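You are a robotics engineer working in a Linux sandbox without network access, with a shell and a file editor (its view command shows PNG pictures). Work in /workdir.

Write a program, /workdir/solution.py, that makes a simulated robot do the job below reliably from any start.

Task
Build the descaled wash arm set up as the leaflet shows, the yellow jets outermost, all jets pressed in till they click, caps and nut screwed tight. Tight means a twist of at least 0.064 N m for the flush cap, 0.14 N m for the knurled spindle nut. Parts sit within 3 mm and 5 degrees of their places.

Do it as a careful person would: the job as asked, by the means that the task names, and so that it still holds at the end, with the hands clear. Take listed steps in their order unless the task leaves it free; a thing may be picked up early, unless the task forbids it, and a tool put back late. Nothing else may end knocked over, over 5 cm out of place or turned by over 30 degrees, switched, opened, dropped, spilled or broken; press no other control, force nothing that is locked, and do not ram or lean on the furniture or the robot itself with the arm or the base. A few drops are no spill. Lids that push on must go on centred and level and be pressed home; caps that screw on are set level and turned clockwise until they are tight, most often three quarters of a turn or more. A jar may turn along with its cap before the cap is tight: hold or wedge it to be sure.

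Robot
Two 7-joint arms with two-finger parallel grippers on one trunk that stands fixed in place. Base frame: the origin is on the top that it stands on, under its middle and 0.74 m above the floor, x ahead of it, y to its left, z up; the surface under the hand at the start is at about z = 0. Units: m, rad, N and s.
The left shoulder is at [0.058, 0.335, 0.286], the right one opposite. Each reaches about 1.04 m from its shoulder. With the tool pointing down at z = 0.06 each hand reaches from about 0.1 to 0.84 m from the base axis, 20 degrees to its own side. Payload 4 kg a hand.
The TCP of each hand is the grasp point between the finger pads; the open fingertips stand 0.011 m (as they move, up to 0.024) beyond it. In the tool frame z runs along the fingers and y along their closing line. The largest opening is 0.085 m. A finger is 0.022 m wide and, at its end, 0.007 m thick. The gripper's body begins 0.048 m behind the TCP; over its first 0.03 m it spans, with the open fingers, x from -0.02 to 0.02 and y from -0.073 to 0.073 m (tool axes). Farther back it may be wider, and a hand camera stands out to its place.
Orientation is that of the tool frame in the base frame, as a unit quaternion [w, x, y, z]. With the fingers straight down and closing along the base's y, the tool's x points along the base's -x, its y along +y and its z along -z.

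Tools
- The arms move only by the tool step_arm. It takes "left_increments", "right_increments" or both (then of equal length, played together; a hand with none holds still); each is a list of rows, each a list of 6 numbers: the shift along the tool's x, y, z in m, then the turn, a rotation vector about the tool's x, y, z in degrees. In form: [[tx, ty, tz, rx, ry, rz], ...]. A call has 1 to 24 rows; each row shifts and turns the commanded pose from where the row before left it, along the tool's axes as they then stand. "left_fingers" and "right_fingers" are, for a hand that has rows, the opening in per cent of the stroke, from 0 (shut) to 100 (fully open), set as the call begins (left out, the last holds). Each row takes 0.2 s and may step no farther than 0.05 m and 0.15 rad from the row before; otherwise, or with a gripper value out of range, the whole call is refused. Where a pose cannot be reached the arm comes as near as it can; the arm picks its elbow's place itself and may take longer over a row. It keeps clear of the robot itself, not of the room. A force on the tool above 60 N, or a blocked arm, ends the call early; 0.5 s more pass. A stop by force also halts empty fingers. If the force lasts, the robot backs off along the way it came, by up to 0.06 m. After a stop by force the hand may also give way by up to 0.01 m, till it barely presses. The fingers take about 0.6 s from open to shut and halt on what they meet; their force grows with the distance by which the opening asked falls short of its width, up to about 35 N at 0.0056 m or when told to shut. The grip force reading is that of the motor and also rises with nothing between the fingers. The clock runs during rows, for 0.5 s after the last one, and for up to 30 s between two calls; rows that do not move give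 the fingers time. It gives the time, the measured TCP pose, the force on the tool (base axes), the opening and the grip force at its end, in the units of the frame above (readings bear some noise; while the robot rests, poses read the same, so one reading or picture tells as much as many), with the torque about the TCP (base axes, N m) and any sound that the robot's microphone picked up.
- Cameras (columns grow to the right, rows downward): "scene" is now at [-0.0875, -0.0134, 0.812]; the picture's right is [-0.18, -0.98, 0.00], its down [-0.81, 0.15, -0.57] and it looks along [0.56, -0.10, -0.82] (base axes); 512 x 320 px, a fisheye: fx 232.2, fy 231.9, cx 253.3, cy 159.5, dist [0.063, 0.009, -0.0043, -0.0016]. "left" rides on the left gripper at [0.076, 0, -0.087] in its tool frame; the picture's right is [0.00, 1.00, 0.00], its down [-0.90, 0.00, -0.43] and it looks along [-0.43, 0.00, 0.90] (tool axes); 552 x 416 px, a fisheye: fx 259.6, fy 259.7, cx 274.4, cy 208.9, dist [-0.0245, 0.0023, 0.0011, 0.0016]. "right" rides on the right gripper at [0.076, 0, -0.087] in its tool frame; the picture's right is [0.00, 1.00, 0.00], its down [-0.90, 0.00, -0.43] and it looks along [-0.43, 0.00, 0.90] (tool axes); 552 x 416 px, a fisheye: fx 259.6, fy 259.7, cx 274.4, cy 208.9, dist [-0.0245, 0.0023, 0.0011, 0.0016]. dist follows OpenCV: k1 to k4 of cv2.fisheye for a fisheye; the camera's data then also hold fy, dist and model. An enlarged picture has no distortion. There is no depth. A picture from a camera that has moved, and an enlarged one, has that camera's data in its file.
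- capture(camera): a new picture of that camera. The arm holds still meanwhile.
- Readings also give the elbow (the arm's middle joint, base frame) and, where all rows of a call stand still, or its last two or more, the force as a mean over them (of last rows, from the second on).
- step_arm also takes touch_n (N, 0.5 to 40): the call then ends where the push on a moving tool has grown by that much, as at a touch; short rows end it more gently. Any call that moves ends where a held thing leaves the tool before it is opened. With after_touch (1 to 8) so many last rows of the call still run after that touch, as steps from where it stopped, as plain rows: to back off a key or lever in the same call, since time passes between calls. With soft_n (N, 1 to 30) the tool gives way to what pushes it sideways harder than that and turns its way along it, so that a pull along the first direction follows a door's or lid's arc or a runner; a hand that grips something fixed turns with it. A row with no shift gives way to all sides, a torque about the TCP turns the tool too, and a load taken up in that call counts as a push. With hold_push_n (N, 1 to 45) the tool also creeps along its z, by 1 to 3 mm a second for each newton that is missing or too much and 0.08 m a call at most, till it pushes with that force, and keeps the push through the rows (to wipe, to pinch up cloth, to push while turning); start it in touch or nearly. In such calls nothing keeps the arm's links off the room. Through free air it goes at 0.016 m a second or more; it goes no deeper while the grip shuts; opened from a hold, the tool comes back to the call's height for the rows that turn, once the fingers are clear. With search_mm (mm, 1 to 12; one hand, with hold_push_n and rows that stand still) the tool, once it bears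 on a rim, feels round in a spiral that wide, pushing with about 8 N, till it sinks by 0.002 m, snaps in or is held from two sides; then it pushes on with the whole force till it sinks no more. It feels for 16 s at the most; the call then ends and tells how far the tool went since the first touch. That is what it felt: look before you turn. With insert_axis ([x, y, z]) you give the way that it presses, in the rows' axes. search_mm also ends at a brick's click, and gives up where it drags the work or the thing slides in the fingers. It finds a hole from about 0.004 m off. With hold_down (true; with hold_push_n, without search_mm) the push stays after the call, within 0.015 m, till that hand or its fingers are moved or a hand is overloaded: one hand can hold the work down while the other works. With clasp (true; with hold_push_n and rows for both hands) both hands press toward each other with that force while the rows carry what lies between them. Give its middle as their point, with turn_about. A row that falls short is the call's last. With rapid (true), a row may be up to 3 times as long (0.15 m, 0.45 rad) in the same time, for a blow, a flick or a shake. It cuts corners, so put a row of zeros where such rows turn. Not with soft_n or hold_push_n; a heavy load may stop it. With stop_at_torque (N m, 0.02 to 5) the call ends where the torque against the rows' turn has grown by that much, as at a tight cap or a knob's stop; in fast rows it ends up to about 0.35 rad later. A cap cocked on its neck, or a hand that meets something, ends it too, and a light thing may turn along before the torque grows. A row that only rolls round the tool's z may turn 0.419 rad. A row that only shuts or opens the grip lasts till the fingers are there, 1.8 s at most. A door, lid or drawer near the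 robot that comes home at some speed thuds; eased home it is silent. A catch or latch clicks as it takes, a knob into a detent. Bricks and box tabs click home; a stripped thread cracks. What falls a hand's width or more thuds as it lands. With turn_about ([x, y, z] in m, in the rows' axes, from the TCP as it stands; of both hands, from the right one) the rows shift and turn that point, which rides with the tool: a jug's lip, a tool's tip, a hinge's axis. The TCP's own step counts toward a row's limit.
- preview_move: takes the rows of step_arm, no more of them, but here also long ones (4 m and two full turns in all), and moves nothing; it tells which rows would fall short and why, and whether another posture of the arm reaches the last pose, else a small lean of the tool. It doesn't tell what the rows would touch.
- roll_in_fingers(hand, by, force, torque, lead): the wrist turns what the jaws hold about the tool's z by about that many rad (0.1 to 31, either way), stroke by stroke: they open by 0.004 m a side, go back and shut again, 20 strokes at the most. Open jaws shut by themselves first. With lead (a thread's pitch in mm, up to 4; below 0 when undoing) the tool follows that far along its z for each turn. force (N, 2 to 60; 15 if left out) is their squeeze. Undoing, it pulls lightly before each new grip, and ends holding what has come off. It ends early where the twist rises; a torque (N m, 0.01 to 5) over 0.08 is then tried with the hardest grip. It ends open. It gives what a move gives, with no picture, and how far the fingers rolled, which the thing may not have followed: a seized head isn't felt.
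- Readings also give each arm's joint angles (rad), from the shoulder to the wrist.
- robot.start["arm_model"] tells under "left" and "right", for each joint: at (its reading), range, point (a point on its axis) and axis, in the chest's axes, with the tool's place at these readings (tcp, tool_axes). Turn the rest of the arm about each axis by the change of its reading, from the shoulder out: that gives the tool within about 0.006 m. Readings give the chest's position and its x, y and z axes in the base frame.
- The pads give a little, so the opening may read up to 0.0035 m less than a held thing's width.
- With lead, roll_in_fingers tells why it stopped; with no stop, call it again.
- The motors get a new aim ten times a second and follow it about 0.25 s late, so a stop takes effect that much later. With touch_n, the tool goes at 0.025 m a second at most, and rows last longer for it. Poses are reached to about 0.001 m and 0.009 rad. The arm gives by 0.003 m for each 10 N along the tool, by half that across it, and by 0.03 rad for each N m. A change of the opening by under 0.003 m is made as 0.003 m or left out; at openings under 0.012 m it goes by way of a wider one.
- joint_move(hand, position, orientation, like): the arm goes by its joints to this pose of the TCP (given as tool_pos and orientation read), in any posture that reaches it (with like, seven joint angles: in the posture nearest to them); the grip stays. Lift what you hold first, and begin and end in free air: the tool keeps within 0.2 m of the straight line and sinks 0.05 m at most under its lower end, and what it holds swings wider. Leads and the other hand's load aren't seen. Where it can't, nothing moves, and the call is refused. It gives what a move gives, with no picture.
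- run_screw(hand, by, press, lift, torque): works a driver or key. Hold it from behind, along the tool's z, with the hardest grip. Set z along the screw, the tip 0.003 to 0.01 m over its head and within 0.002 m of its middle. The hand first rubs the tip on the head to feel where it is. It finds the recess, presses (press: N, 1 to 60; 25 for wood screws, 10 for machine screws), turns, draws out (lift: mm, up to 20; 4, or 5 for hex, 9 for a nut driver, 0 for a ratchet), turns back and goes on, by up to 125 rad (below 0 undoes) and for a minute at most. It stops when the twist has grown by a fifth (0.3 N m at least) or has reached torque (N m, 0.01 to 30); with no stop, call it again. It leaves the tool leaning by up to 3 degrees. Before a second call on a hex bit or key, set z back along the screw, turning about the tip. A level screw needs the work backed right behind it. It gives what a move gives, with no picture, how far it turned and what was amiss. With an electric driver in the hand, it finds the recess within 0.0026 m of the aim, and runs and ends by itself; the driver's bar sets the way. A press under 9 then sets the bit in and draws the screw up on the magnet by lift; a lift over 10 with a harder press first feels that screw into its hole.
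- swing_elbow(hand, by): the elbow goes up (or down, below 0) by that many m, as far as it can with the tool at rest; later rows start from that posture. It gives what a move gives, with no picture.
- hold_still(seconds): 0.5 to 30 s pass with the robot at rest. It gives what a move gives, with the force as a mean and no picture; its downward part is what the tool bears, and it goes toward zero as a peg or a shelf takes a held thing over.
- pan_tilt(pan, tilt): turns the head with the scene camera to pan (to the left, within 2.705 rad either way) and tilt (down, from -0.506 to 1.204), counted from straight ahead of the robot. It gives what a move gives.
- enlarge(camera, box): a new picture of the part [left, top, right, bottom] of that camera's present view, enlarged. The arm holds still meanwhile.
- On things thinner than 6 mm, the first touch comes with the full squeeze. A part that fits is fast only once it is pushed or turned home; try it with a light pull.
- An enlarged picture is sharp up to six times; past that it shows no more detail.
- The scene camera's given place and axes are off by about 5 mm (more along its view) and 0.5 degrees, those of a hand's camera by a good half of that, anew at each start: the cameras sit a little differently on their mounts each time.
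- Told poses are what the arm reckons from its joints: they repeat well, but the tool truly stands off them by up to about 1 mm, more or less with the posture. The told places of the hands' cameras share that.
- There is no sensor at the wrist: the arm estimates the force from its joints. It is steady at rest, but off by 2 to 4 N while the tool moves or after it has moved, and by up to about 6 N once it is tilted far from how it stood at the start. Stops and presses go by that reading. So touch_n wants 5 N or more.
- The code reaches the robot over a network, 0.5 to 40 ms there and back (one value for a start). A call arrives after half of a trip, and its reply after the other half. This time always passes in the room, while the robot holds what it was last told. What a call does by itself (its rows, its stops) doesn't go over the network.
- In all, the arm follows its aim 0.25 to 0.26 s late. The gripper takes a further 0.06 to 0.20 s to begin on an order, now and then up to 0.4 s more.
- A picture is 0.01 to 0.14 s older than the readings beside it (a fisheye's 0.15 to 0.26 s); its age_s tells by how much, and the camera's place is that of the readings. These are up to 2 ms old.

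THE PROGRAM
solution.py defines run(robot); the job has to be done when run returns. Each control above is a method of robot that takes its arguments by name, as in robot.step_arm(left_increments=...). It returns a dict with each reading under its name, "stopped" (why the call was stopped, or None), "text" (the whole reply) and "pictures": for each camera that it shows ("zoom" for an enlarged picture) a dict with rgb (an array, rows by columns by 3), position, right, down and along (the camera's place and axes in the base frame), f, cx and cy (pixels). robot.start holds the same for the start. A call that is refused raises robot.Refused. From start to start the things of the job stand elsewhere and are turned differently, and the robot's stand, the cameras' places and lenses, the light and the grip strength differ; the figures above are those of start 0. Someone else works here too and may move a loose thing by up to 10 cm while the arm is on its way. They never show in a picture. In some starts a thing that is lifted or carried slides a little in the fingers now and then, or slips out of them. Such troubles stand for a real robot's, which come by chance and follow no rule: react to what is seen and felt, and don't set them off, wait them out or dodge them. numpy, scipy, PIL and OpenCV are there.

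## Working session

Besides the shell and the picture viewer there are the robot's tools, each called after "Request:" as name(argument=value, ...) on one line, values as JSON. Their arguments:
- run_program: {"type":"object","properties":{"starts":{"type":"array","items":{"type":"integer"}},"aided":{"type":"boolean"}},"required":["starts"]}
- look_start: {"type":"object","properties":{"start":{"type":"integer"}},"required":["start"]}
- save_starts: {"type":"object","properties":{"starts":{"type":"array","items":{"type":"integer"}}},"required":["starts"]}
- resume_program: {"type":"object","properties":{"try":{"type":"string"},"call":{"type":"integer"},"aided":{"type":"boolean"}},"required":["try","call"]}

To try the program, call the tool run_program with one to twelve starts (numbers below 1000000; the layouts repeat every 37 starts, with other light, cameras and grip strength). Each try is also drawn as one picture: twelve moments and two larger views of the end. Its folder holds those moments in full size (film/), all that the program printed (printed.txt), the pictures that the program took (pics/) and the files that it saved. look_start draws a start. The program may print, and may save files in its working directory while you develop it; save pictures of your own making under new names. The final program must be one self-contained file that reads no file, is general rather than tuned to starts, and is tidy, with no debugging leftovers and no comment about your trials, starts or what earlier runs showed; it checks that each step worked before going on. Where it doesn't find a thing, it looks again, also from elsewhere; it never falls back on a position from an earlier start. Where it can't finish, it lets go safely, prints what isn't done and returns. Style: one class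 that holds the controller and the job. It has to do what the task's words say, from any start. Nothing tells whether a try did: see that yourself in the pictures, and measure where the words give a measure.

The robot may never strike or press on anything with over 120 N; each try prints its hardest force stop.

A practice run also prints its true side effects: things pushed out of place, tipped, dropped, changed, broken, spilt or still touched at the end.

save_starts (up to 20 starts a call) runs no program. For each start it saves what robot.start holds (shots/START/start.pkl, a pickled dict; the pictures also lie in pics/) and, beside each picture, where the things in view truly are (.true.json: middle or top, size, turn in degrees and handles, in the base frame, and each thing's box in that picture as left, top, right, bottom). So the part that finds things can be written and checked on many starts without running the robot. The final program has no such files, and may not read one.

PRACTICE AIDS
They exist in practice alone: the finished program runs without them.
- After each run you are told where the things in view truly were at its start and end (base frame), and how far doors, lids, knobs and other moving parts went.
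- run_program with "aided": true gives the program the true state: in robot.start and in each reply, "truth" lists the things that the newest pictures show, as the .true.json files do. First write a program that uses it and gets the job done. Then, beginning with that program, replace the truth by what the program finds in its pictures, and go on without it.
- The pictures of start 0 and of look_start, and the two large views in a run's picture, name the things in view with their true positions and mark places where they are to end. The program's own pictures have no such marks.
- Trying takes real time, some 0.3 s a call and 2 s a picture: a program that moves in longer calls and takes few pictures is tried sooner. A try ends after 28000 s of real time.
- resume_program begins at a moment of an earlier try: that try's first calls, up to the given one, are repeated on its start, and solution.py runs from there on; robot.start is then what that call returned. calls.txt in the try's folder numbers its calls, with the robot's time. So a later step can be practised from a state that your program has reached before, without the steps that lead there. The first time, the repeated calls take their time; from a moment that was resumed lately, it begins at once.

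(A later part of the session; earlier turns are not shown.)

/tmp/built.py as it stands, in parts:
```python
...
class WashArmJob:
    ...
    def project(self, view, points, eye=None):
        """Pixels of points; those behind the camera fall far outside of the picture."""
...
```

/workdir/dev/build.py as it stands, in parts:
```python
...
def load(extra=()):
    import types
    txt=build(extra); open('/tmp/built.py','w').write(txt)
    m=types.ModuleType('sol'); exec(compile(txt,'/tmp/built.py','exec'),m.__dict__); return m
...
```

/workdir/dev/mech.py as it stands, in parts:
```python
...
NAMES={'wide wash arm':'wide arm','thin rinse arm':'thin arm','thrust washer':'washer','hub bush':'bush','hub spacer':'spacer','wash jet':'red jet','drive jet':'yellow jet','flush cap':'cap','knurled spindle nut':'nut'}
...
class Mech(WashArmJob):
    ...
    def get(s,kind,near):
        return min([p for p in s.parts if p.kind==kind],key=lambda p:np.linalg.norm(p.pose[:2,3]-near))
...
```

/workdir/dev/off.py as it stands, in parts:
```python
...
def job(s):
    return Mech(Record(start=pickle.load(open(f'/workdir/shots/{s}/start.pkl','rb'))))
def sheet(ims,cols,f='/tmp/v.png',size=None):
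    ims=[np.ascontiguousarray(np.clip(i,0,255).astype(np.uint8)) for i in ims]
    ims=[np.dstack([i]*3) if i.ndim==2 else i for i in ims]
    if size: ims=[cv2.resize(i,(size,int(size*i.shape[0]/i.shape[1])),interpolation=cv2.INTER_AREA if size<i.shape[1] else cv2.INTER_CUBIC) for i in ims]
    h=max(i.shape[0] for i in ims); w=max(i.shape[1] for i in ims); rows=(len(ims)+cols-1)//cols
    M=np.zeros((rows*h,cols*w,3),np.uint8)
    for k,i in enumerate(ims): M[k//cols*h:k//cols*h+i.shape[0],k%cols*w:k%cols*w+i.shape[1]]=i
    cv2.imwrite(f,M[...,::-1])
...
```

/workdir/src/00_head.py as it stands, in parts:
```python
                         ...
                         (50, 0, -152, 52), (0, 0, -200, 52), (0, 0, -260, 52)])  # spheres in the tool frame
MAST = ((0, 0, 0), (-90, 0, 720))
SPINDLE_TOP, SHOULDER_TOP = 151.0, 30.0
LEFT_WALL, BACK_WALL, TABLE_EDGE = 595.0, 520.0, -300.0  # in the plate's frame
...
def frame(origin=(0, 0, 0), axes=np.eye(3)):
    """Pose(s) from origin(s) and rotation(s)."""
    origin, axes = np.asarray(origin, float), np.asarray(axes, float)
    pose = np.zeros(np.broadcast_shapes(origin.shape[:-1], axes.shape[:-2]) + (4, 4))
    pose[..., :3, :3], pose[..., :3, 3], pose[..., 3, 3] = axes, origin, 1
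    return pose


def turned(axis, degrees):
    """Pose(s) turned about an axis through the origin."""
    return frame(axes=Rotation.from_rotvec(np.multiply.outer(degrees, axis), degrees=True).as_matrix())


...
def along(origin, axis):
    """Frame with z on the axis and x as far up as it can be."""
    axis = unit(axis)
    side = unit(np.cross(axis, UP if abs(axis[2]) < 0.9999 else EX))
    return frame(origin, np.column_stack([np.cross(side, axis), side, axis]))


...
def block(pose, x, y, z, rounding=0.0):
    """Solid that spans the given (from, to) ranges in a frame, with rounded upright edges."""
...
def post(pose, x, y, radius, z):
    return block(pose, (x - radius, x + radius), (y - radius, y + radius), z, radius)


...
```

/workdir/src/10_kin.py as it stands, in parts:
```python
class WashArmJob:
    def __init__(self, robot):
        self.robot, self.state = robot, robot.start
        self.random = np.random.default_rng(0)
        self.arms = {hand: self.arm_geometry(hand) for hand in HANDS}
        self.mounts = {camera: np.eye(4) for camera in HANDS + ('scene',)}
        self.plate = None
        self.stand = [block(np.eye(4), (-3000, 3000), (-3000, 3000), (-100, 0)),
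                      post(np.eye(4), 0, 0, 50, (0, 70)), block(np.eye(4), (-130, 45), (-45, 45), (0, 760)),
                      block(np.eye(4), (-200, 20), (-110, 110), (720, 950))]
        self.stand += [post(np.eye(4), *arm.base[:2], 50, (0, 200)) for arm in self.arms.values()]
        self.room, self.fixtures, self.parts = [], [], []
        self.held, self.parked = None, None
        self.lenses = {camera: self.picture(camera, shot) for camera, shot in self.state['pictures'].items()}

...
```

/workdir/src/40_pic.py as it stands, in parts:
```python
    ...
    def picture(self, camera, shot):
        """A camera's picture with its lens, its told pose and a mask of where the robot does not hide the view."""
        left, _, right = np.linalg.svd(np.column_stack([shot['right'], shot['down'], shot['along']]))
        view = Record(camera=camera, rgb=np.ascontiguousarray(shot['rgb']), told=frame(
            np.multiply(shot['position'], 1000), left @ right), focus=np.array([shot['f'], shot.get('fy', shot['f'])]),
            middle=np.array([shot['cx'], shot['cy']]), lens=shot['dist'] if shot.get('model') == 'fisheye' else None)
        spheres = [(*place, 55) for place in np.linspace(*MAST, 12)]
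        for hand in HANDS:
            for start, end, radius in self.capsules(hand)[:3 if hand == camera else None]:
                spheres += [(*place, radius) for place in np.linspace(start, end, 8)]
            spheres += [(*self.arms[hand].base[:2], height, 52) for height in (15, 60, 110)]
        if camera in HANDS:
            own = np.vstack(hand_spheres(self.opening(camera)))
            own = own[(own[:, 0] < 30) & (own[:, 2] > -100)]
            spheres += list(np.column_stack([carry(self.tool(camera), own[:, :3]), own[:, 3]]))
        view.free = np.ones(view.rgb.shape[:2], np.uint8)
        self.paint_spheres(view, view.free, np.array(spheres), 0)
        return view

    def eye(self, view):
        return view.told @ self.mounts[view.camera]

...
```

```bash
cd /workdir && cat src/50_plan.py dev/mech.py dev/m3.py dev/off.py dev/build.py
```

```text
    # ---- Choosing grips. A hold is the tool's pose in the part's frame.

    @staticmethod
    def side_hold(shape, slant, spin, floor, seated):
        """Hold across a round part from its +x side, the tool slanted from the part's axis by that many degrees, as
        deep as the floor allows. spin: the part's pose; seated: the pads must stay clear of the part's seat."""
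        tip = fingertip(2 * shape.radius)
        axes = (turned(EY, slant) @ turned(EY, 180))[:3, :3]
        offsets = np.array([(x, 0, tip - depth) for x in np.arange(-9, 9.1, 1.5) for depth in np.arange(-2, 14, 0.5)])
        holds = frame(np.mean(shape.band) * UP - offsets @ axes.T, axes)
        heights = np.linspace(*shape.band, 12)
        line = carry(np.linalg.inv(holds), np.outer(heights, UP))
        inside = np.minimum(11 - np.abs(line[..., 0]), tip - line[..., 2])
        scores = np.clip(inside / 3, 0, 1).mean(axis=1) + 0.01 * np.minimum(inside, 8).mean(axis=1)
        corners = carry(holds, [(x, y * (shape.radius + 7), tip) for x in (-11, 11) for y in (-1, 1)])
        scores[carry(spin, corners)[..., 2].min(axis=1) < floor] = -1
        if seated:
            scores[corners[..., 2].min(axis=1) < shape.lowest] = -1
            seat = carry(np.linalg.inv(holds), (0, 0, shape.band[0] - 1))[:, 0]
            if shape.radius < 10:
                scores[np.minimum(11 - np.abs(seat[:, 0]), tip - seat[:, 2]) > -1] = -1
        best = np.argmax(scores)
        return holds[best], scores[best]

    @staticmethod
    def foot_level(kind, pose):
        """Height of a round part's lowest point."""
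        radii, heights = np.transpose(SHAPES[kind].profile)
        return pose[2, 3] + np.min(heights * pose[2, 2] - radii * math.sqrt(max(1 - pose[2, 2] ** 2, 0)))

    @staticmethod
    def spins(kind, pose):
        """The frames that stand for one and the same pose of a part."""
        if kind in BARS:
            return pose @ turned(UP, [0, 180])
        return along(pose[:3, 3], pose[:3, 2]) @ turned(UP, np.arange(0, 360, 15) if abs(pose[2, 2]) > 0.7 else [0])

    def grips(self, kind, pose, slants, seated):
        """Ways to take a part: records of the part's frame, the hold, the width held and a cost. Those with the same
        style can be set down alike."""
        grips, flips = [], turned(UP, [0, 180])
        if kind in BARS:
            bar = BARS[kind]
            for spin, slant, flip in itertools.product(self.spins(kind, pose), slants, range(2)):
                axes = (turned(EX, -slant) @ turned(UP, 90) @ turned(EY, 180))[:3, :3]
                corner = (0, bar.radius + 9, 2.0)
                hold = frame(corner - axes @ (0, 0, fingertip(2 * bar.side)) + 11 * math.sin(math.radians(slant)) * UP,
                             axes)
                grips.append(Record(spin=spin, hold=hold @ flips[flip], width=2 * bar.side, cost=slant / 100,
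                                    style=(slant, flip)))
            return grips
        shape, floor, upright = SHAPES[kind], self.foot_level(kind, pose), abs(pose[2, 2]) > 0.995
        for slant, shy in itertools.product(slants, (1.3, 4.5)):
            found = None
            for spin in self.spins(kind, pose):
                if found is None or not upright:
                    found = self.side_hold(shape, slant, spin, floor + shy, seated)
                hold, score = found
                lean = angle_between((spin @ hold)[:3, 2], -UP)
                if score > 0.3 and lean < 65:
                    cost = 3 * (1.1 - score) + (lean / 60) ** 2 + 3 * abs(spin[2, 1]) + 0.1 * shy
                    grips += [Record(spin=spin, hold=hold @ flips[flip], width=2 * shape.radius, cost=cost,
                                     style=(slant, flip)) for flip in range(2)]
        return grips

    def end_grips(self, kind, pose):
        """Ways to take a lying part by its two ends."""
        shape, spin, grips = SHAPES[kind], along(pose[:3, 3], pose[:3, 2]), []
        for lean, flip in itertools.product((-30, -15, 0, 15, 30), (0, 180)):
            axes = (turned(UP, lean) @ turned(EY, -90) @ turned(UP, 90 + flip))[:3, :3]
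            hold = frame(shape.height / 2 * UP - axes[:, 2] * (fingertip(shape.height) - 5 + abs(lean) / 10), axes)
            grips.append(Record(spin=spin, hold=hold, width=shape.height, cost=2.0, style=('ends', lean, flip)))
        return grips

    def reaches(self, hands, poses, widths, costs, solids, top, plays=((16, 0), (10, 0.4), (5, 1.5))):
        """Ways to bring the open hand straight down on tool poses from the height top, as records."""
        poses, widths, costs = np.array(poses), np.array(widths), np.array(costs, float)
        openings, extra = np.zeros(len(poses)), np.full(len(poses), np.inf)
        rises = np.maximum(top - poses[:, 2, 3], 30)
        for width in np.unique(widths):
            chosen = np.flatnonzero(widths == width)
            fingers, body = self.hand_gaps(poses[chosen], width, solids)
            chosen = chosen[(fingers > 0.3) & (body > 0)]
            for play, penalty in plays:
                left, least = chosen[np.isinf(extra[chosen])], FAR
                for share in (0, 0.06, 0.15, 0.3, 0.5, 0.75, 1):
                    fingers, body = self.hand_gaps(raised(poses[left], share * rises[left]), width + play, solids)
                    clear = (fingers > 0.8) & (body > 0)
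                    left, least = left[clear], np.minimum(least, body)[clear]
                openings[left], extra[left] = width + play, penalty + 1.5 * np.maximum(1 - least / 15, 0) ** 2
        usable, ways = np.flatnonzero(np.isfinite(extra)), []
        for hand in hands if len(usable) else ():
            found = self.postures_for(hand, poses[usable], (costs + extra)[usable], solids, rises[usable], most=400)
            ways += [Record(hand=hand, number=k, pose=poses[k], opening=openings[k], rise=rises[k], posture=posture,
                            cost=cost) for k, posture, cost in zip(usable[found[0]], *found[1:])]
        return sorted(ways, key=lambda way: way.cost)

    def pick_ways(self, part, grips, solids, hands=HANDS):
        if not grips:
            return []
        poses = [grip.spin @ grip.hold for grip in grips]
        ways = self.reaches(hands, poses, [grip.width for grip in grips], [grip.cost for grip in grips], solids,
                            poses[0][2, 3] + 70)
        for way in ways:
            way.grip = grips[way.number]
        return ways

    def put_ways(self, hands, kind, goals, grips, solids, top):
        """Ways to set a part down at one of the goal poses, for each of the holds."""
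        options = [(spin, grip) for goal in goals for spin in self.spins(kind, goal) for grip in grips]
        options = [(spin, grip) for spin, grip in options if (spin @ grip.hold)[2, 2] < -0.4]
        if not options:
            return []
        poses = np.array([spin @ grip.hold for spin, grip in options])
        ways = self.reaches(hands, poses, [grip.width for _, grip in options],
                            (angle_between(poses[:, :3, 2], -UP) / 60) ** 2, solids,
                            top + poses[:, 2, 3] - goals[0][2, 3])
        for way in ways:
            way.spin, way.grip = options[way.number]
        return ways

    def best_pair(self, kind, picks, goals, solids, top):
        """The pick that goes best with a way to set the part down, with that way."""
        best = (np.inf, None, None)
        for hand in HANDS:
            mine = [pick for pick in picks if pick.hand == hand]
            styles = {pick.grip.style: pick.grip for pick in reversed(mine)}
            puts = self.put_ways([hand], kind, goals, list(styles.values()), solids, top)
            for style in styles:
                first, second = ([way for way in ways if way.grip.style == style] for ways in (mine, puts))
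                if second:
                    starts, ends = (np.array([way.posture for way in ways]) for ways in (first, second))
                    costs = np.add.outer([way.cost for way in first], [way.cost for way in second])
                    costs += 0.1 * self.joint_distance(starts, self.joints(hand))[:, None]
                    costs += (1.0 if kind in BARS else 0.3) * self.joint_distance(starts[:, None], ends)
                    a, b = np.unravel_index(np.argmin(costs), costs.shape)
                    best = min(best, (costs[a, b], first[a], second[b]), key=lambda pair: pair[0])
        return best

    def press_ways(self, spot, opening, slants, solids, top, hands=HANDS):
        """Ways to bring the fingertips down on a spot."""
        poses, costs = [], []
        for slant, yaw, flip in itertools.product(slants, range(0, 360, 15), (0, 180)):
            if slant or not flip:
                axes = turned(UP, yaw) @ turned(EY, slant + 180)
                poses.append(frame(spot) @ axes @ frame((11 if slant else 0, 0, -fingertip(opening))) @ turned(UP, flip))
                costs.append(slant / 20)
        return self.reaches(hands, poses, [opening] * len(poses), costs, solids, top, plays=[(0, 0)])

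import pickle, time
np.set_printoptions(precision=2, suppress=True, linewidth=200)
NAMES={'wide wash arm':'wide arm','thin rinse arm':'thin arm','thrust washer':'washer','hub bush':'bush','hub spacer':'spacer','wash jet':'red jet','drive jet':'yellow jet','flush cap':'cap','knurled spindle nut':'nut'}
def from_truth(t):
    kind=NAMES[t['name']]; c=np.array(t['centre'])*1000
    if kind in BARS:
        return kind, frame(c-UP*(15 if kind=='wide arm' else 12))@turned(UP,t['yaw']+90)
    y,ti=np.radians(t['yaw']),np.radians(t['tilt'])
    ax=np.array([np.cos(y)*np.sin(ti),np.sin(y)*np.sin(ti),np.cos(ti)])
    if 'jet' in kind and t['tilt']==90: c[2]=t['foot_top_z'][0]*1000+9.5 if t['foot_top_z'][0]>=0 else 9.5
    return kind, along(c-ax*SHAPES[kind].height/2,ax)
class Mech(WashArmJob):
    n=0
    def log(s,*a): print('[%.0f]'%s.state['clock'],*a)
    def tell(s,hand,tag):
        r=s.state
        txt=r['text']
        extra=[l for l in txt.split('\n') if not any(l.startswith(k) for k in('left_','right_','clock','chest','head','left joints','right joints','stopped'))]
        s.log(tag,s.tool(hand)[:3,3],'F',s.force(hand),'M',r[hand+'_moment'],'gap %.1f'%s.opening(hand),'grip',r[hand+'_gripper_force'],(r['stopped'] or '')[:90],extra)
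    def snap(s,hand,box=(176,150,376,350)):
        r=s.robot.enlarge(camera=hand,box=list(box))
        return r
    def truth(s,r=None):
        r=r or s.robot.capture(camera='scene')
        return [t for t in r['truth'] if t['name'] in NAMES]
    def refresh(s,part,r):
        best=None
        for t in s.truth(r):
            k,p=from_truth(t)
            if k==part.kind:
                d=np.linalg.norm(p[:3,3]-part.pose[:3,3])
                if best is None or d<best[0]: best=(d,p,t)
        return best
    def take(s,part,way):
        h=way.hand
        s.travel(h,way.posture); s.set_fingers(h,way.opening)
        s.settle(h,raised(way.pose,12)); s.tell(h,'above')
        s.glide(h,way.pose,2.5,touch_n=10); s.tell(h,'down')
        s.set_fingers(h,0); s.tell(h,'shut')
        s.held=Record(hand=h,part=part,grip=np.linalg.inv(way.grip.spin)@s.tool(h))
        s.glide(h,raised(way.pose,way.rise),10); s.call('hold_still',seconds=0.5); s.tell(h,'lifted')
        r=s.snap(h); part.pose=s.tool(h)@np.linalg.inv(s.held.grip); b=s.refresh(part,r)
        if b: s.log('held truth',b[2],'expected',part.pose[:3,3],part.pose[:3,2],'true',b[1][:3,3])
    def plan(s,part,goal,slants,top):
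        sol=s.solids(part)
        picks=s.pick_ways(part,s.grips(part.kind,part.pose,slants,True),sol)
        c,a,b=s.best_pair(part.kind,picks,[goal],sol,top)
        s.log('PLAN',part.kind,len(picks),c,a and (a.hand,a.grip.style,a.posture,b.posture))
        return a,b
    def lower(s,part,b,slow=12,over=1.5):
        h=b.hand; goal=b.spin@s.held.grip
        s.travel(h,b.posture); s.settle(h,raised(goal,b.rise)); s.tell(h,'hover')
        st=s.glide(h,raised(goal,slow),5,touch_n=10); s.tell(h,'lowered')
        if not st: s.glide(h,raised(goal,-over),1.5,touch_n=7); s.tell(h,'seated')
        s.log('rest',(s.tool(h)-goal)[:3,3])
        return goal
    def release(s,part,b,goal):
        h=b.hand
        s.set_fingers(h,b.opening); s.tell(h,'open'); s.held=None; part.pose=b.spin
        s.glide(h,raised(goal,20),10); r=s.snap(h); t=s.refresh(part,r); s.log('placed truth',t and t[2],'want',b.spin[:3,3])
        s.glide(h,raised(goal,b.rise)); s.tell(h,'up')
    def simple(s,part,goal,slants,top):
        a,b=s.plan(part,goal,slants,top)
        s.take(part,a); g=s.lower(part,b); s.release(part,b,g)
    def setup(s):
        s.set_plate(frame((259.6,-19.8,0)))
        s.fixtures=[block(s.plate@turned(EY,0),(265,420),(-240,240),(0,320))]
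        for t in s.truth(s.robot.start):
            k,p=from_truth(t); s.parts.append(Record(kind=k,pose=p))
    def get(s,kind,near):
        return min([p for p in s.parts if p.kind==kind],key=lambda p:np.linalg.norm(p.pose[:2,3]-near))
def resumed(robot,start=0):
    st=pickle.load(open(f'/workdir/shots/{start}/start.pkl','rb'))
    now=robot.start
    s=Mech(Record(start=st)); s.robot=robot; s.state=now
    return s
def all_truth(s,start=0):
    import json
    seen={}
    for c in ['scene','right','left']:
        for t in json.load(open(f'/workdir/shots/{start}/pics/000_{c}.true.json'))['things']:
            if t['name'] in NAMES: seen[(t['name'],tuple(t['centre']))]=t
    s.set_plate(frame((259.6,-19.8,0)))
    s.fixtures=[block(s.plate,(265,420),(-240,240),(0,320))]
    s.parts=[Record(kind=k,pose=p) for k,p in map(from_truth,seen.values())]
def push_test(s,h,steps,fmax,d=1.5):
    for k in range(steps):
        s.glide(h,raised(s.tool(h),-d),d); s.tell(h,'push')
        if s.force(h)[2]>fmax: break
def press_test(s,part,spot,opening,slants,top,hand,depth,fmax=50):
    ws=s.press_ways(spot,opening,slants,s.solids(part),top,[hand])
    w=min(ws,key=lambda w:w.cost+0.3*s.joint_distance(w.posture,s.joints(hand)))
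    s.log('press plan',len(ws),w.cost,w.pose[:3,2],w.pose[:3,3])
    s.travel(hand,w.posture); s.set_fingers(hand,opening); s.settle(hand,raised(w.pose,w.rise))
    s.glide(hand,raised(w.pose,depth+3),8,touch_n=12); s.tell(hand,'near')
    push_test(s,hand,26,fmax,2.0); s.snap(hand)
    s.glide(hand,raised(w.pose,w.rise+15)); s.tell(hand,'up')
def dump(s,view,tag,**kw):
    s.n+=1
    d=dict(view.__dict__); d['state']={k:v for k,v in s.state.items() if k not in('pictures','text','arm_model','truth')}; d.update(kw)
    pickle.dump(d,open(f'v{s.n:03d}_{tag}.pkl','wb'))
def run(robot):
    s=Mech(robot); all_truth(s); P=s.plate
    print(np.linalg.inv(s.tool('left'))@s.lenses['left'].told, CAMERA)
    s.park('left')
    def at(h,eye,target,tag):
        best=None
        for roll in range(0,360,20):
            T=along(eye,np.array(target,float)-eye)@turned(UP,roll)@turned(EX,-12)@np.linalg.inv(CAMERA)
            i,q,c=s.postures_for(h,T[None],np.zeros(1),s.solids())
            for qq,cc in zip(q,c):
                cc+=0.3*s.joint_distance(qq,s.joints(h))
                if s.travel_gaps(h,qq[None],s.solids())[1].min()>20 and (best is None or cc<best[0]): best=(cc,qq)
        if best is None: print('no view',tag); return
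        s.travel(h,best[1]); s.set_fingers(h,85)
        dump(s,s.picture(h,s.call('capture',camera=h)['pictures'][h]),tag)
    at('right',np.array([50,-520,250.]),(-40,0,250),'mastside')
    at('right',np.array([-50,-560,700.]),(-60,0,650),'mastside')
    at('right',np.array([380,-250,300.]),(-40,0,300),'mastfront')
    at('right',np.array([380,-100,700.]),(-60,0,650),'mastfront')
    at('right',np.array([560,-560,200.]),(620,-300,130),'leaf')
    at('right',np.array([400,-450,330.]),(620,-200,130),'leaf')
    s.park('right')
    vs=[]
    for k in range(3):
        v=s.look(np.array([345,280,10.]),260,300,['left'],30,vs); vs.append(v); dump(s,v,'board')
    for pan in (2.7,-2.7):
        s.call('pan_tilt',pan=pan,tilt=0.3); s.call('capture',camera='scene')
    s.call('pan_tilt',pan=0.3,tilt=-0.5); s.call('capture',camera='scene')
import sys,pickle,time,glob,json; sys.path.insert(0,'/workdir/dev')
import numpy as np, build, cv2
np.set_printoptions(precision=2,suppress=True,linewidth=200)
S=build.load(['mech.py']); globals().update({k:v for k,v in S.__dict__.items() if not k.startswith('__')})
def job(s):
    return Mech(Record(start=pickle.load(open(f'/workdir/shots/{s}/start.pkl','rb'))))
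def sheet(ims,cols,f='/tmp/v.png',size=None):
    ims=[np.ascontiguousarray(np.clip(i,0,255).astype(np.uint8)) for i in ims]
    ims=[np.dstack([i]*3) if i.ndim==2 else i for i in ims]
    if size: ims=[cv2.resize(i,(size,int(size*i.shape[0]/i.shape[1])),interpolation=cv2.INTER_AREA if size<i.shape[1] else cv2.INTER_CUBIC) for i in ims]
    h=max(i.shape[0] for i in ims); w=max(i.shape[1] for i in ims); rows=(len(ims)+cols-1)//cols
    M=np.zeros((rows*h,cols*w,3),np.uint8)
    for k,i in enumerate(ims): M[k//cols*h:k//cols*h+i.shape[0],k%cols*w:k%cols*w+i.shape[1]]=i
    cv2.imwrite(f,M[...,::-1])
def label(im,t,p=(4,14)):
    im=np.ascontiguousarray(np.clip(im,0,255).astype(np.uint8)); cv2.putText(im,str(t),p,0,0.45,(0,0,0),3); cv2.putText(im,str(t),p,0,0.45,(255,255,0),1); return im
def yaw_of(T): return np.degrees(np.arctan2(T[1,0],T[0,0]))
import sys,glob
def build(extra=(),final=False):
    txt=''.join(open(f).read() for f in sorted(glob.glob('/workdir/src/[0-9]*.py')))
    for e in extra: txt+='\n\n'+open('/workdir/dev/'+e).read()
    return txt
def load(extra=()):
    import types
    txt=build(extra); open('/tmp/built.py','w').write(txt)
    m=types.ModuleType('sol'); exec(compile(txt,'/tmp/built.py','exec'),m.__dict__); return m
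if __name__=='__main__':
    open('/workdir/solution.py','w').write(build(sys.argv[1:]))
```

View /workdir/start0/pics/000_scene.png

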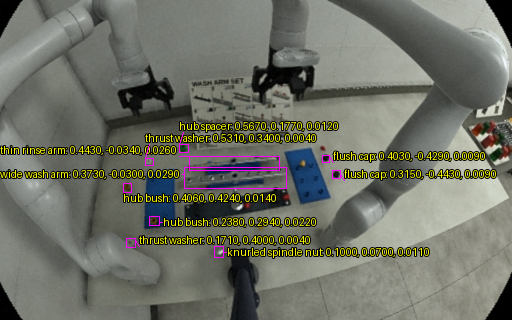

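```bash
cd /workdir && ls runs/020_start0 && cat > /tmp/a.py <<'E'
from off import *
s=job(0)
vs=[Record(**pickle.load(open(f,'rb'))) for f in sorted(glob.glob('/workdir/runs/020_start0/v00*.pkl'))]
ims=[]
for v in vs[:6]:
    im=cv2.resize(v.rgb,None,fx=1.5,fy=1.5,interpolation=cv2.INTER_CUBIC)
    for z in range(0,900,50):
        for x in (0,):
            p=s.project(v,np.array([[x,0,z]],float))[0]*1.5+.25
            cv2.circle(im,tuple(int(a) for a in p),2,(255,0,0),-1)
    p=s.project(v,s.lenses['scene'].told[:3,3][None])[0]*1.5
    cv2.circle(im,tuple(int(a) for a in p),3,(0,255,0),-1)
    print(v.told[:3,3])
    ims.append(im)
sheet(ims[:4],2)
sheet(ims[4:6],2,'/tmp/w.png')
E
cd dev && PYTHONPATH=. python3 /tmp/a.py
```

```text
calls.txt
film
film.png
pics
printed.txt
solution.py
v001_mastside.pkl
v002_mastside.pkl
v003_mastfront.pkl
v004_mastfront.pkl
v005_leaf.pkl
v006_leaf.pkl
v007_board.pkl
v008_board.pkl
v009_board.pklTraceback (most recent call last):
  File "/tmp/a.py", line 1, in <module>
    from off import *
  File "/workdir/dev/off.py", line 2, in <module>
    import numpy as np, build, cv2
ModuleNotFoundError: No module named 'cv2'
```

View /tmp/v.png

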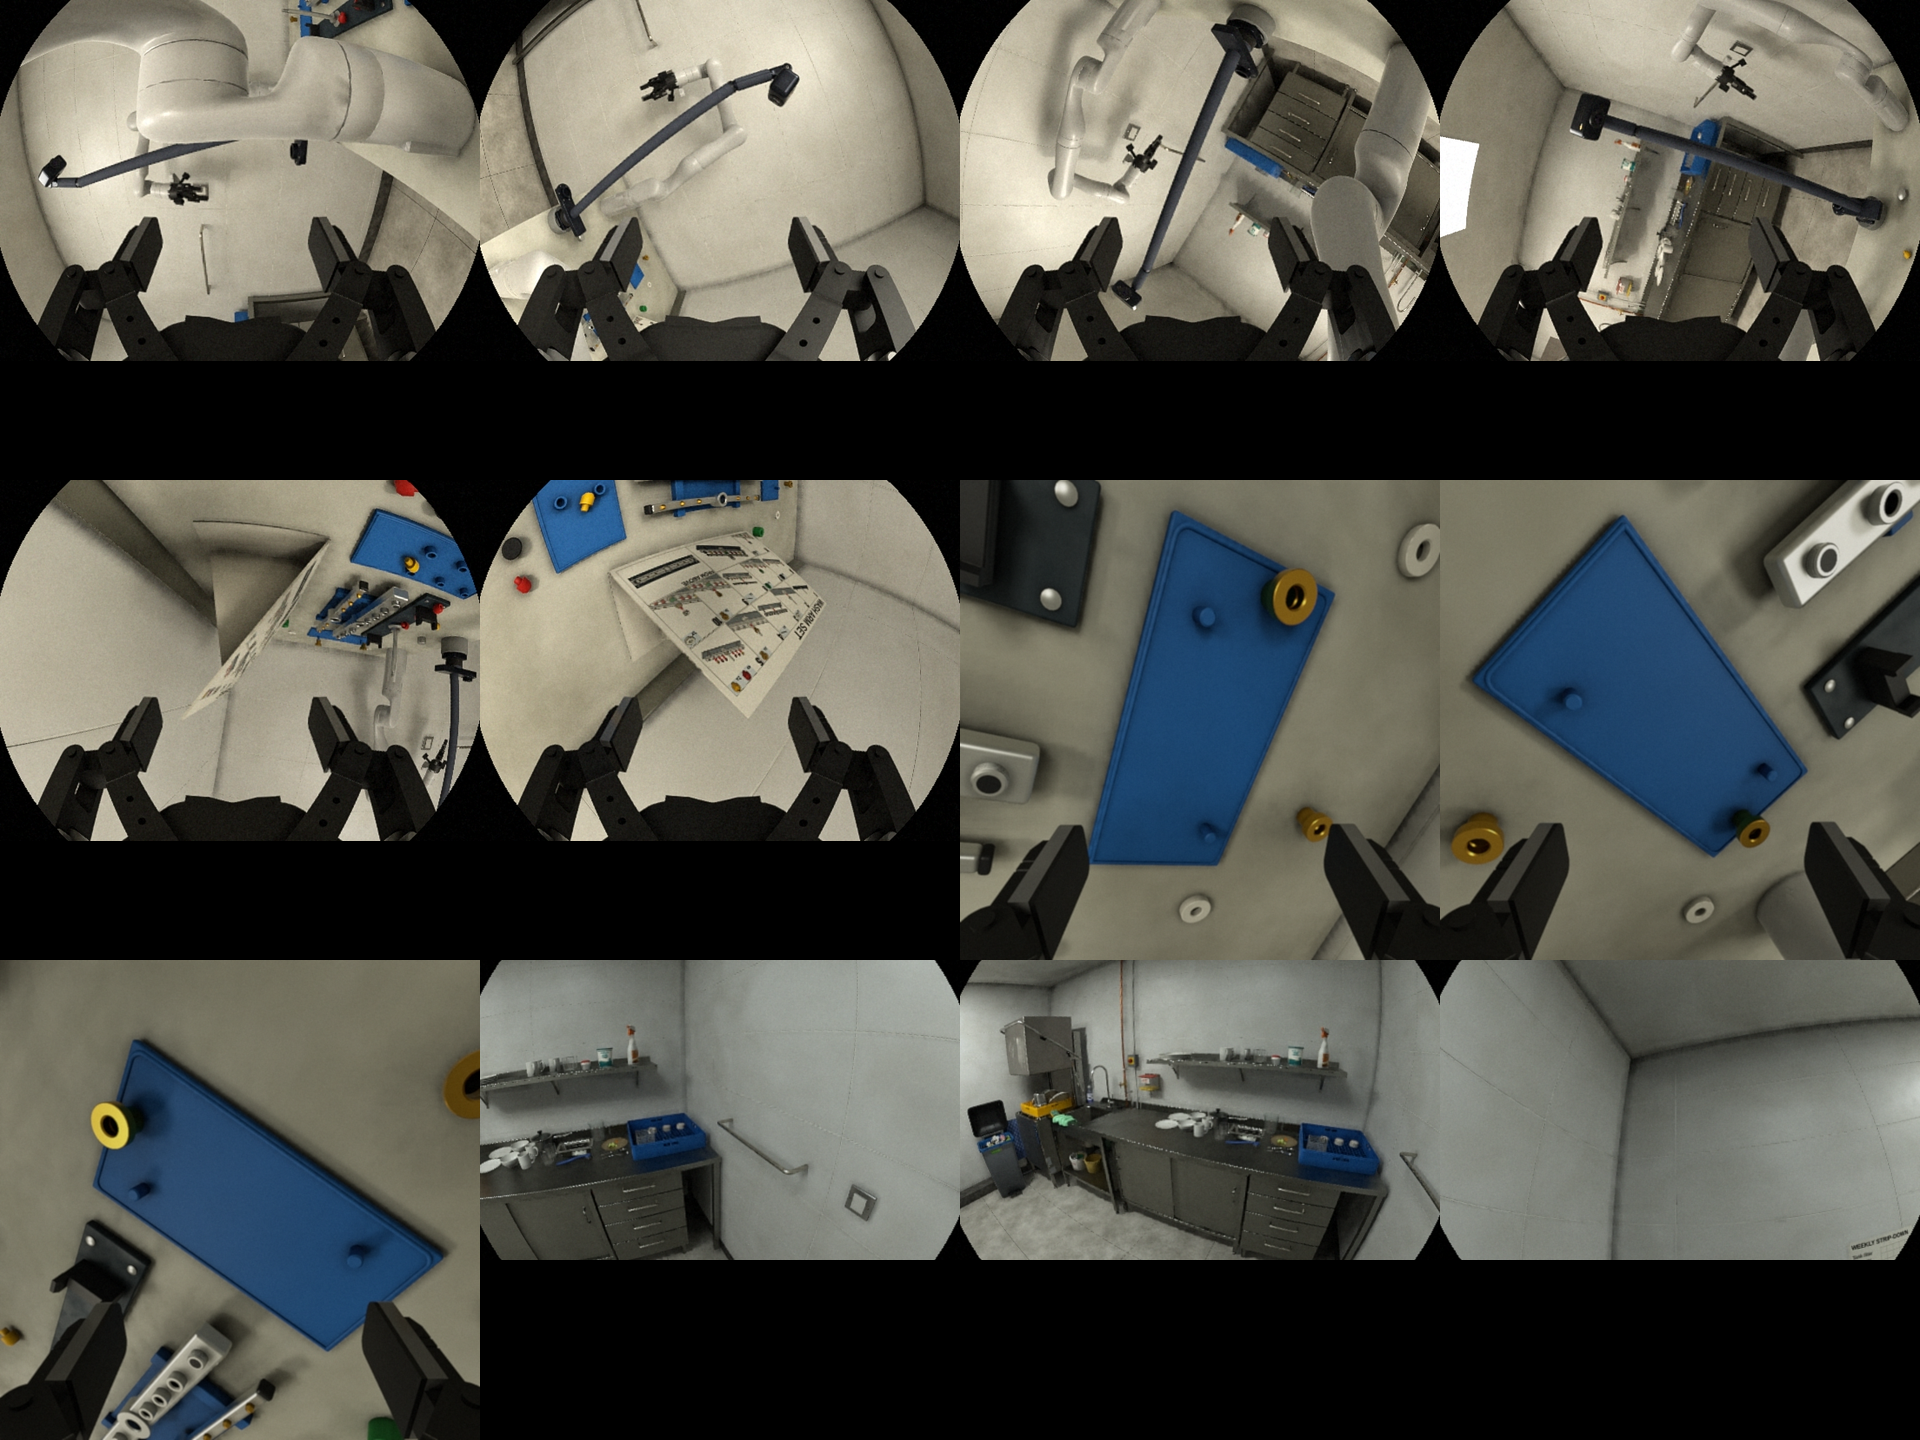

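View /tmp/w.png

```text
The path /tmp/w.png does not exist. Please provide a valid path.
```

```bash
cd /workdir && echo $PYTHONPATH; cat > /usr/local/bin/pp 2>/dev/null <<'E' || echo nowrite
#!/bin/bash
PYTHONPATH=$PYTHONPATH:/workdir/dev exec python3 "$@"
E
chmod +x /usr/local/bin/pp 2>/dev/null; cat > /workdir/pp <<'E'
#!/bin/bash
OMP_NUM_THREADS=1 OPENBLAS_NUM_THREADS=1 PYTHONPATH=$PYTHONPATH:/workdir/dev exec python3 "$@"
E
chmod +x /workdir/pp; ./pp /tmp/a.py
```

```text
nowrite
[  50.7 -519.5  250.9]
[ -49.8 -559.8  700.6]
[ 379.8 -249.1  300. ]
[380.  -99.2 700.5]
[ 560.1 -559.3  200.3]
[ 400.6 -449.2  330.3]bash: /usr/local/bin/pp: No such file or directory
```

View /tmp/v.png

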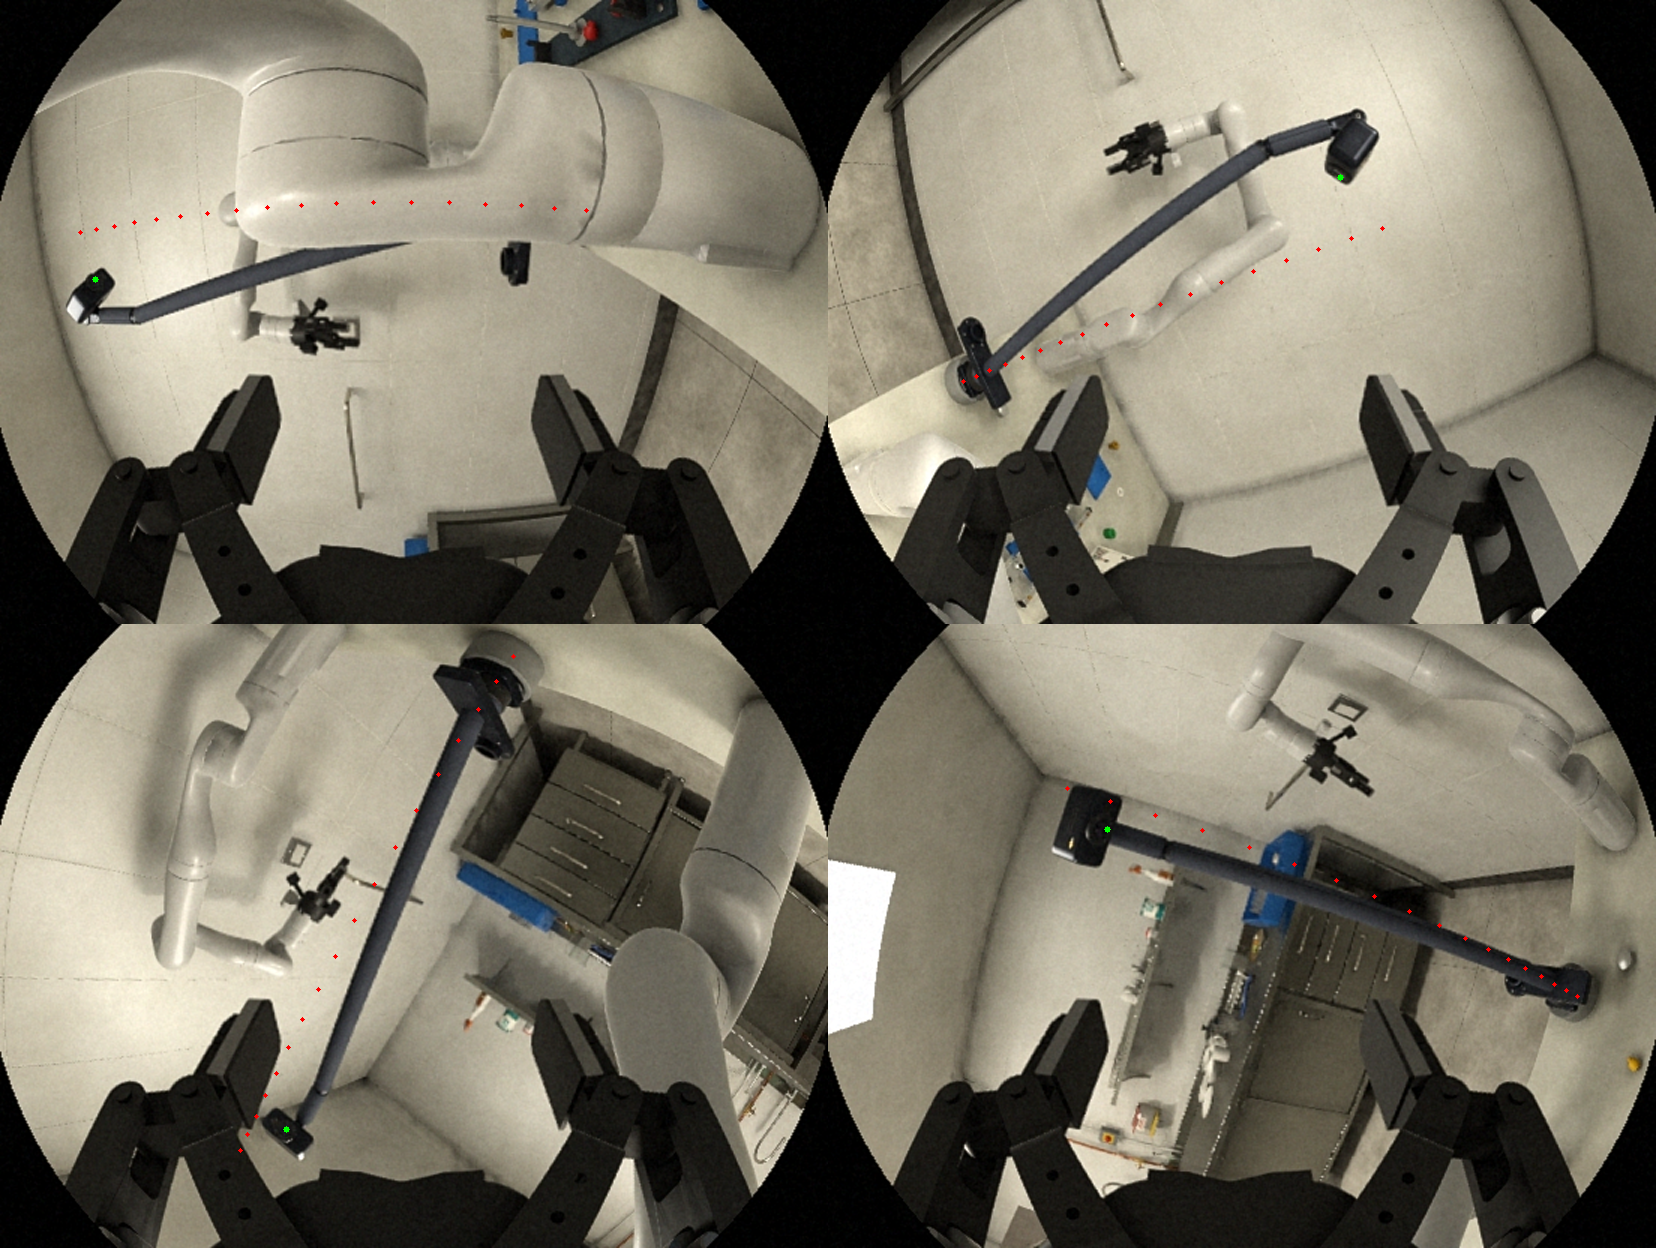

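View /tmp/w.png

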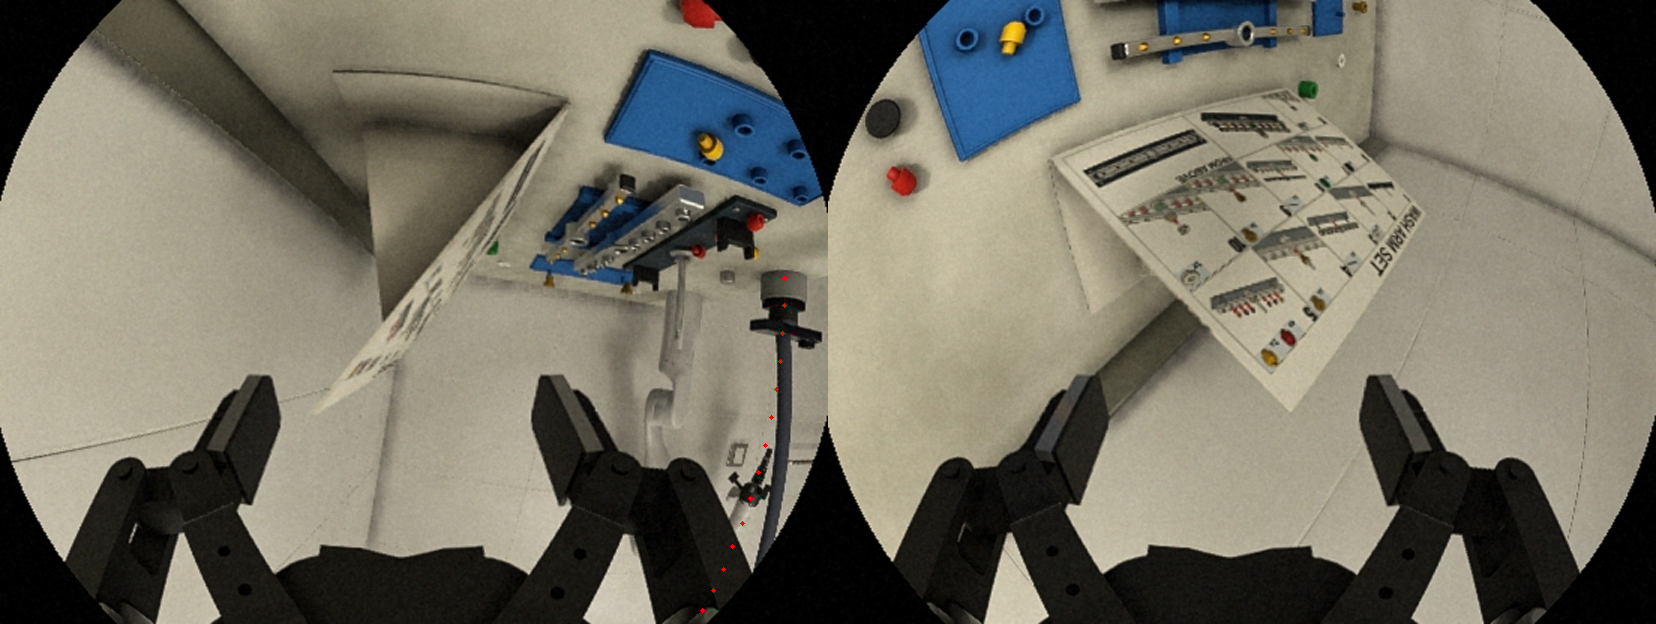

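```bash
cd /workdir && cat > /tmp/a.py <<'E'
from off import *
s=job(0)
vs=[Record(**pickle.load(open(f,'rb'))) for f in sorted(glob.glob('/workdir/runs/020_start0/v00*.pkl'))]
s.mounts['right']=frame((1.8,-0.6,-0.3))@turned(np.array([-0.2,1.7,6.2]),0.0573)
off=[(0,0),(828,0),(0,624),(828,624),(0,0),(828,0)]
def tri(name,*obs,x0=(0,0,300)):
    f=lambda p:np.concatenate([s.project(vs[k],p[None])[0]-((np.array([u,v])-off[k])-.25)/1.5 for k,u,v in obs])
    r=least_squares(f,np.array(x0,float)); print(name,r.x,np.abs(r.fun).max())
tri('knee',(0,135,316),(1,1264,149),(2,322,1092),(3,1168,851),x0=(-100,0,700))
tri('polefoot',(1,993,367),(2,470,718),x0=(0,0,100))
tri('plate front',(1,1002,402),(2,452,675),x0=(50,0,100))
tri('plate back',(1,968,322),(2,503,752),x0=(-50,0,100))
tri('headback',(1,1358,113),(0,92,322),x0=(-150,0,800))
tri('leaf bottom R',(4,567,101),(5,1051,160),x0=(520,-300,0))
tri('leaf top R',(4,314,413),(5,1290,411),x0=(620,-300,260))
tri('leaf back R',(4,333,71),(5,1090,311),x0=(720,-300,0))
tri('leaf top L',(4,398,352),(5,1428,211),x0=(620,100,260))
for t in json.load(open('/workdir/shots/0/pics/000_scene.true.json'))['things']:
    if t['name'] not in NAMES: print(t)
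E
./pp /tmp/a.py
```

```text
knee [-159.32   -2.19  733.02] 2.3433384680440668
polefoot [ -6.62   4.4  110.66] 0.5620865067537153
plate front [66.16  5.33 96.89] 1.1389568033027189
plate back [-109.01   -5.91   99.2 ] 1.3075210328224358
headback [-176.87   15.92  885.92] 0.5081129103286912
leaf bottom R [ 512.42 -302.18    1.84] 0.0009649571636884957
leaf top R [ 658.72 -320.16  263.53] 0.3618170236047149
leaf back R [ 702.43 -319.7    -3.84] 1.1390595419545377
leaf top L [716.22 152.08 250.16] 4.095663462388984
```

```bash
cd /workdir && python3 - <<'E'
import re
p='src/00_head.py'; t=open(p).read()
t=t.replace("MAST = ((0, 0, 0), (-90, 0, 720))\n","MAST = np.array([(0, 0, 90), (-160, 0, 735)])  # the pole that bears the scene camera\n")
open(p,'w').write(t)
p='src/10_kin.py'; t=open(p).read()
old=t[t.index("        self.stand = [block"):t.index("        self.stand += [post")]
new='''        self.stand = [block(np.eye(4), (-3000, 3000), (-3000, 3000), (-100, 0)), post(np.eye(4), 0, 0, 47, (0, 80)),
                      block(np.eye(4), (-115, 70), (-38, 38), (70, 120)), post(np.eye(4), -120, 0, 100, (720, 920)),
                      post(along(MAST[0], MAST[1] - MAST[0]), 0, 0, 25, (0, 670))]
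'''
t=t.replace(old,new); open(p,'w').write(t)
p='src/40_pic.py'; t=open(p).read()
t=t.replace("spheres = [(*place, 55) for place in np.linspace(*MAST, 12)]","spheres = [(*place, 22) for place in np.linspace(*MAST, 30)] + [(0, 0, 20, 52), (30, 0, 95, 45)]")
open(p,'w').write(t)
E
cat > /tmp/a.py <<'E'
from off import *
import collections
st=collections.defaultdict(list)
for s in range(25):
    seen={}
    for c in ['scene','right','left']:
        for t in json.load(open(f'/workdir/shots/{s}/pics/000_{c}.true.json'))['things']:
            seen[(t['name'],tuple(t['centre']))]=t
    print(s,len(seen),[ (NAMES.get(t['name'],t['name']),t['tilt'],round(t['foot_top_z'][0]*1000)) for t in seen.values() if (t['tilt'] not in (0,90) or (t['tilt']==90 and 'jet' not in t['name'])) and not ('jet' in t['name'] and 100<t['tilt']<112)])
    for t in seen.values(): st[t['name']].append(t['tilt'])
for k,v in st.items(): print(k,sorted(collections.Counter(v).items()))
E
./pp /tmp/a.py
```

```text
0 16 []
1 16 [('wide arm', 7, -1)]
2 16 [('bush', 180, 0), ('nut', 18, -1)]
3 16 [('cap', 26, -3)]
4 16 [('thin arm', 3, 0), ('washer', 20, -2), ('red jet', 72, -5)]
5 16 [('washer', 29, -2)]
6 16 [('washer', 17, -2)]
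7 16 [('red jet', 180, 0), ('cap', 30, -2)]
8 16 [('washer', 22, -3), ('cap', 21, -2)]
9 16 [('spacer', 18, -1), ('cap', 28, -2)]
10 16 []
11 16 [('cap', 32, -2)]
12 16 []
13 16 [('cap', 28, -2)]
14 16 []
15 16 []
16 16 [('cap', 33, -1)]
17 16 []
18 16 []
19 16 [('cap', 25, -3)]
20 16 [('nut', 20, -2)]
21 16 [('spacer', 29, -2), ('nut', 24, -3)]
22 16 [('spacer', 25, -3), ('red jet', 180, 0)]
23 16 [('thin arm', 1, 10)]
24 16 [('red jet', 124, -6)]
wide wash arm [(0, 24), (7, 1)]
thin rinse arm [(0, 23), (1, 1), (3, 1)]
thrust washer [(0, 46), (17, 1), (20, 1), (22, 1), (29, 1)]
hub bush [(0, 49), (180, 1)]
hub spacer [(0, 22), (18, 1), (25, 1), (29, 1)]
drive jet [(90, 50)]
wash jet [(72, 1), (90, 96), (124, 1), (180, 2)]
flush cap [(0, 42), (21, 1), (25, 1), (26, 1), (28, 2), (30, 1), (32, 1), (33, 1)]
knurled spindle nut [(0, 22), (18, 1), (20, 1), (24, 1)]
```

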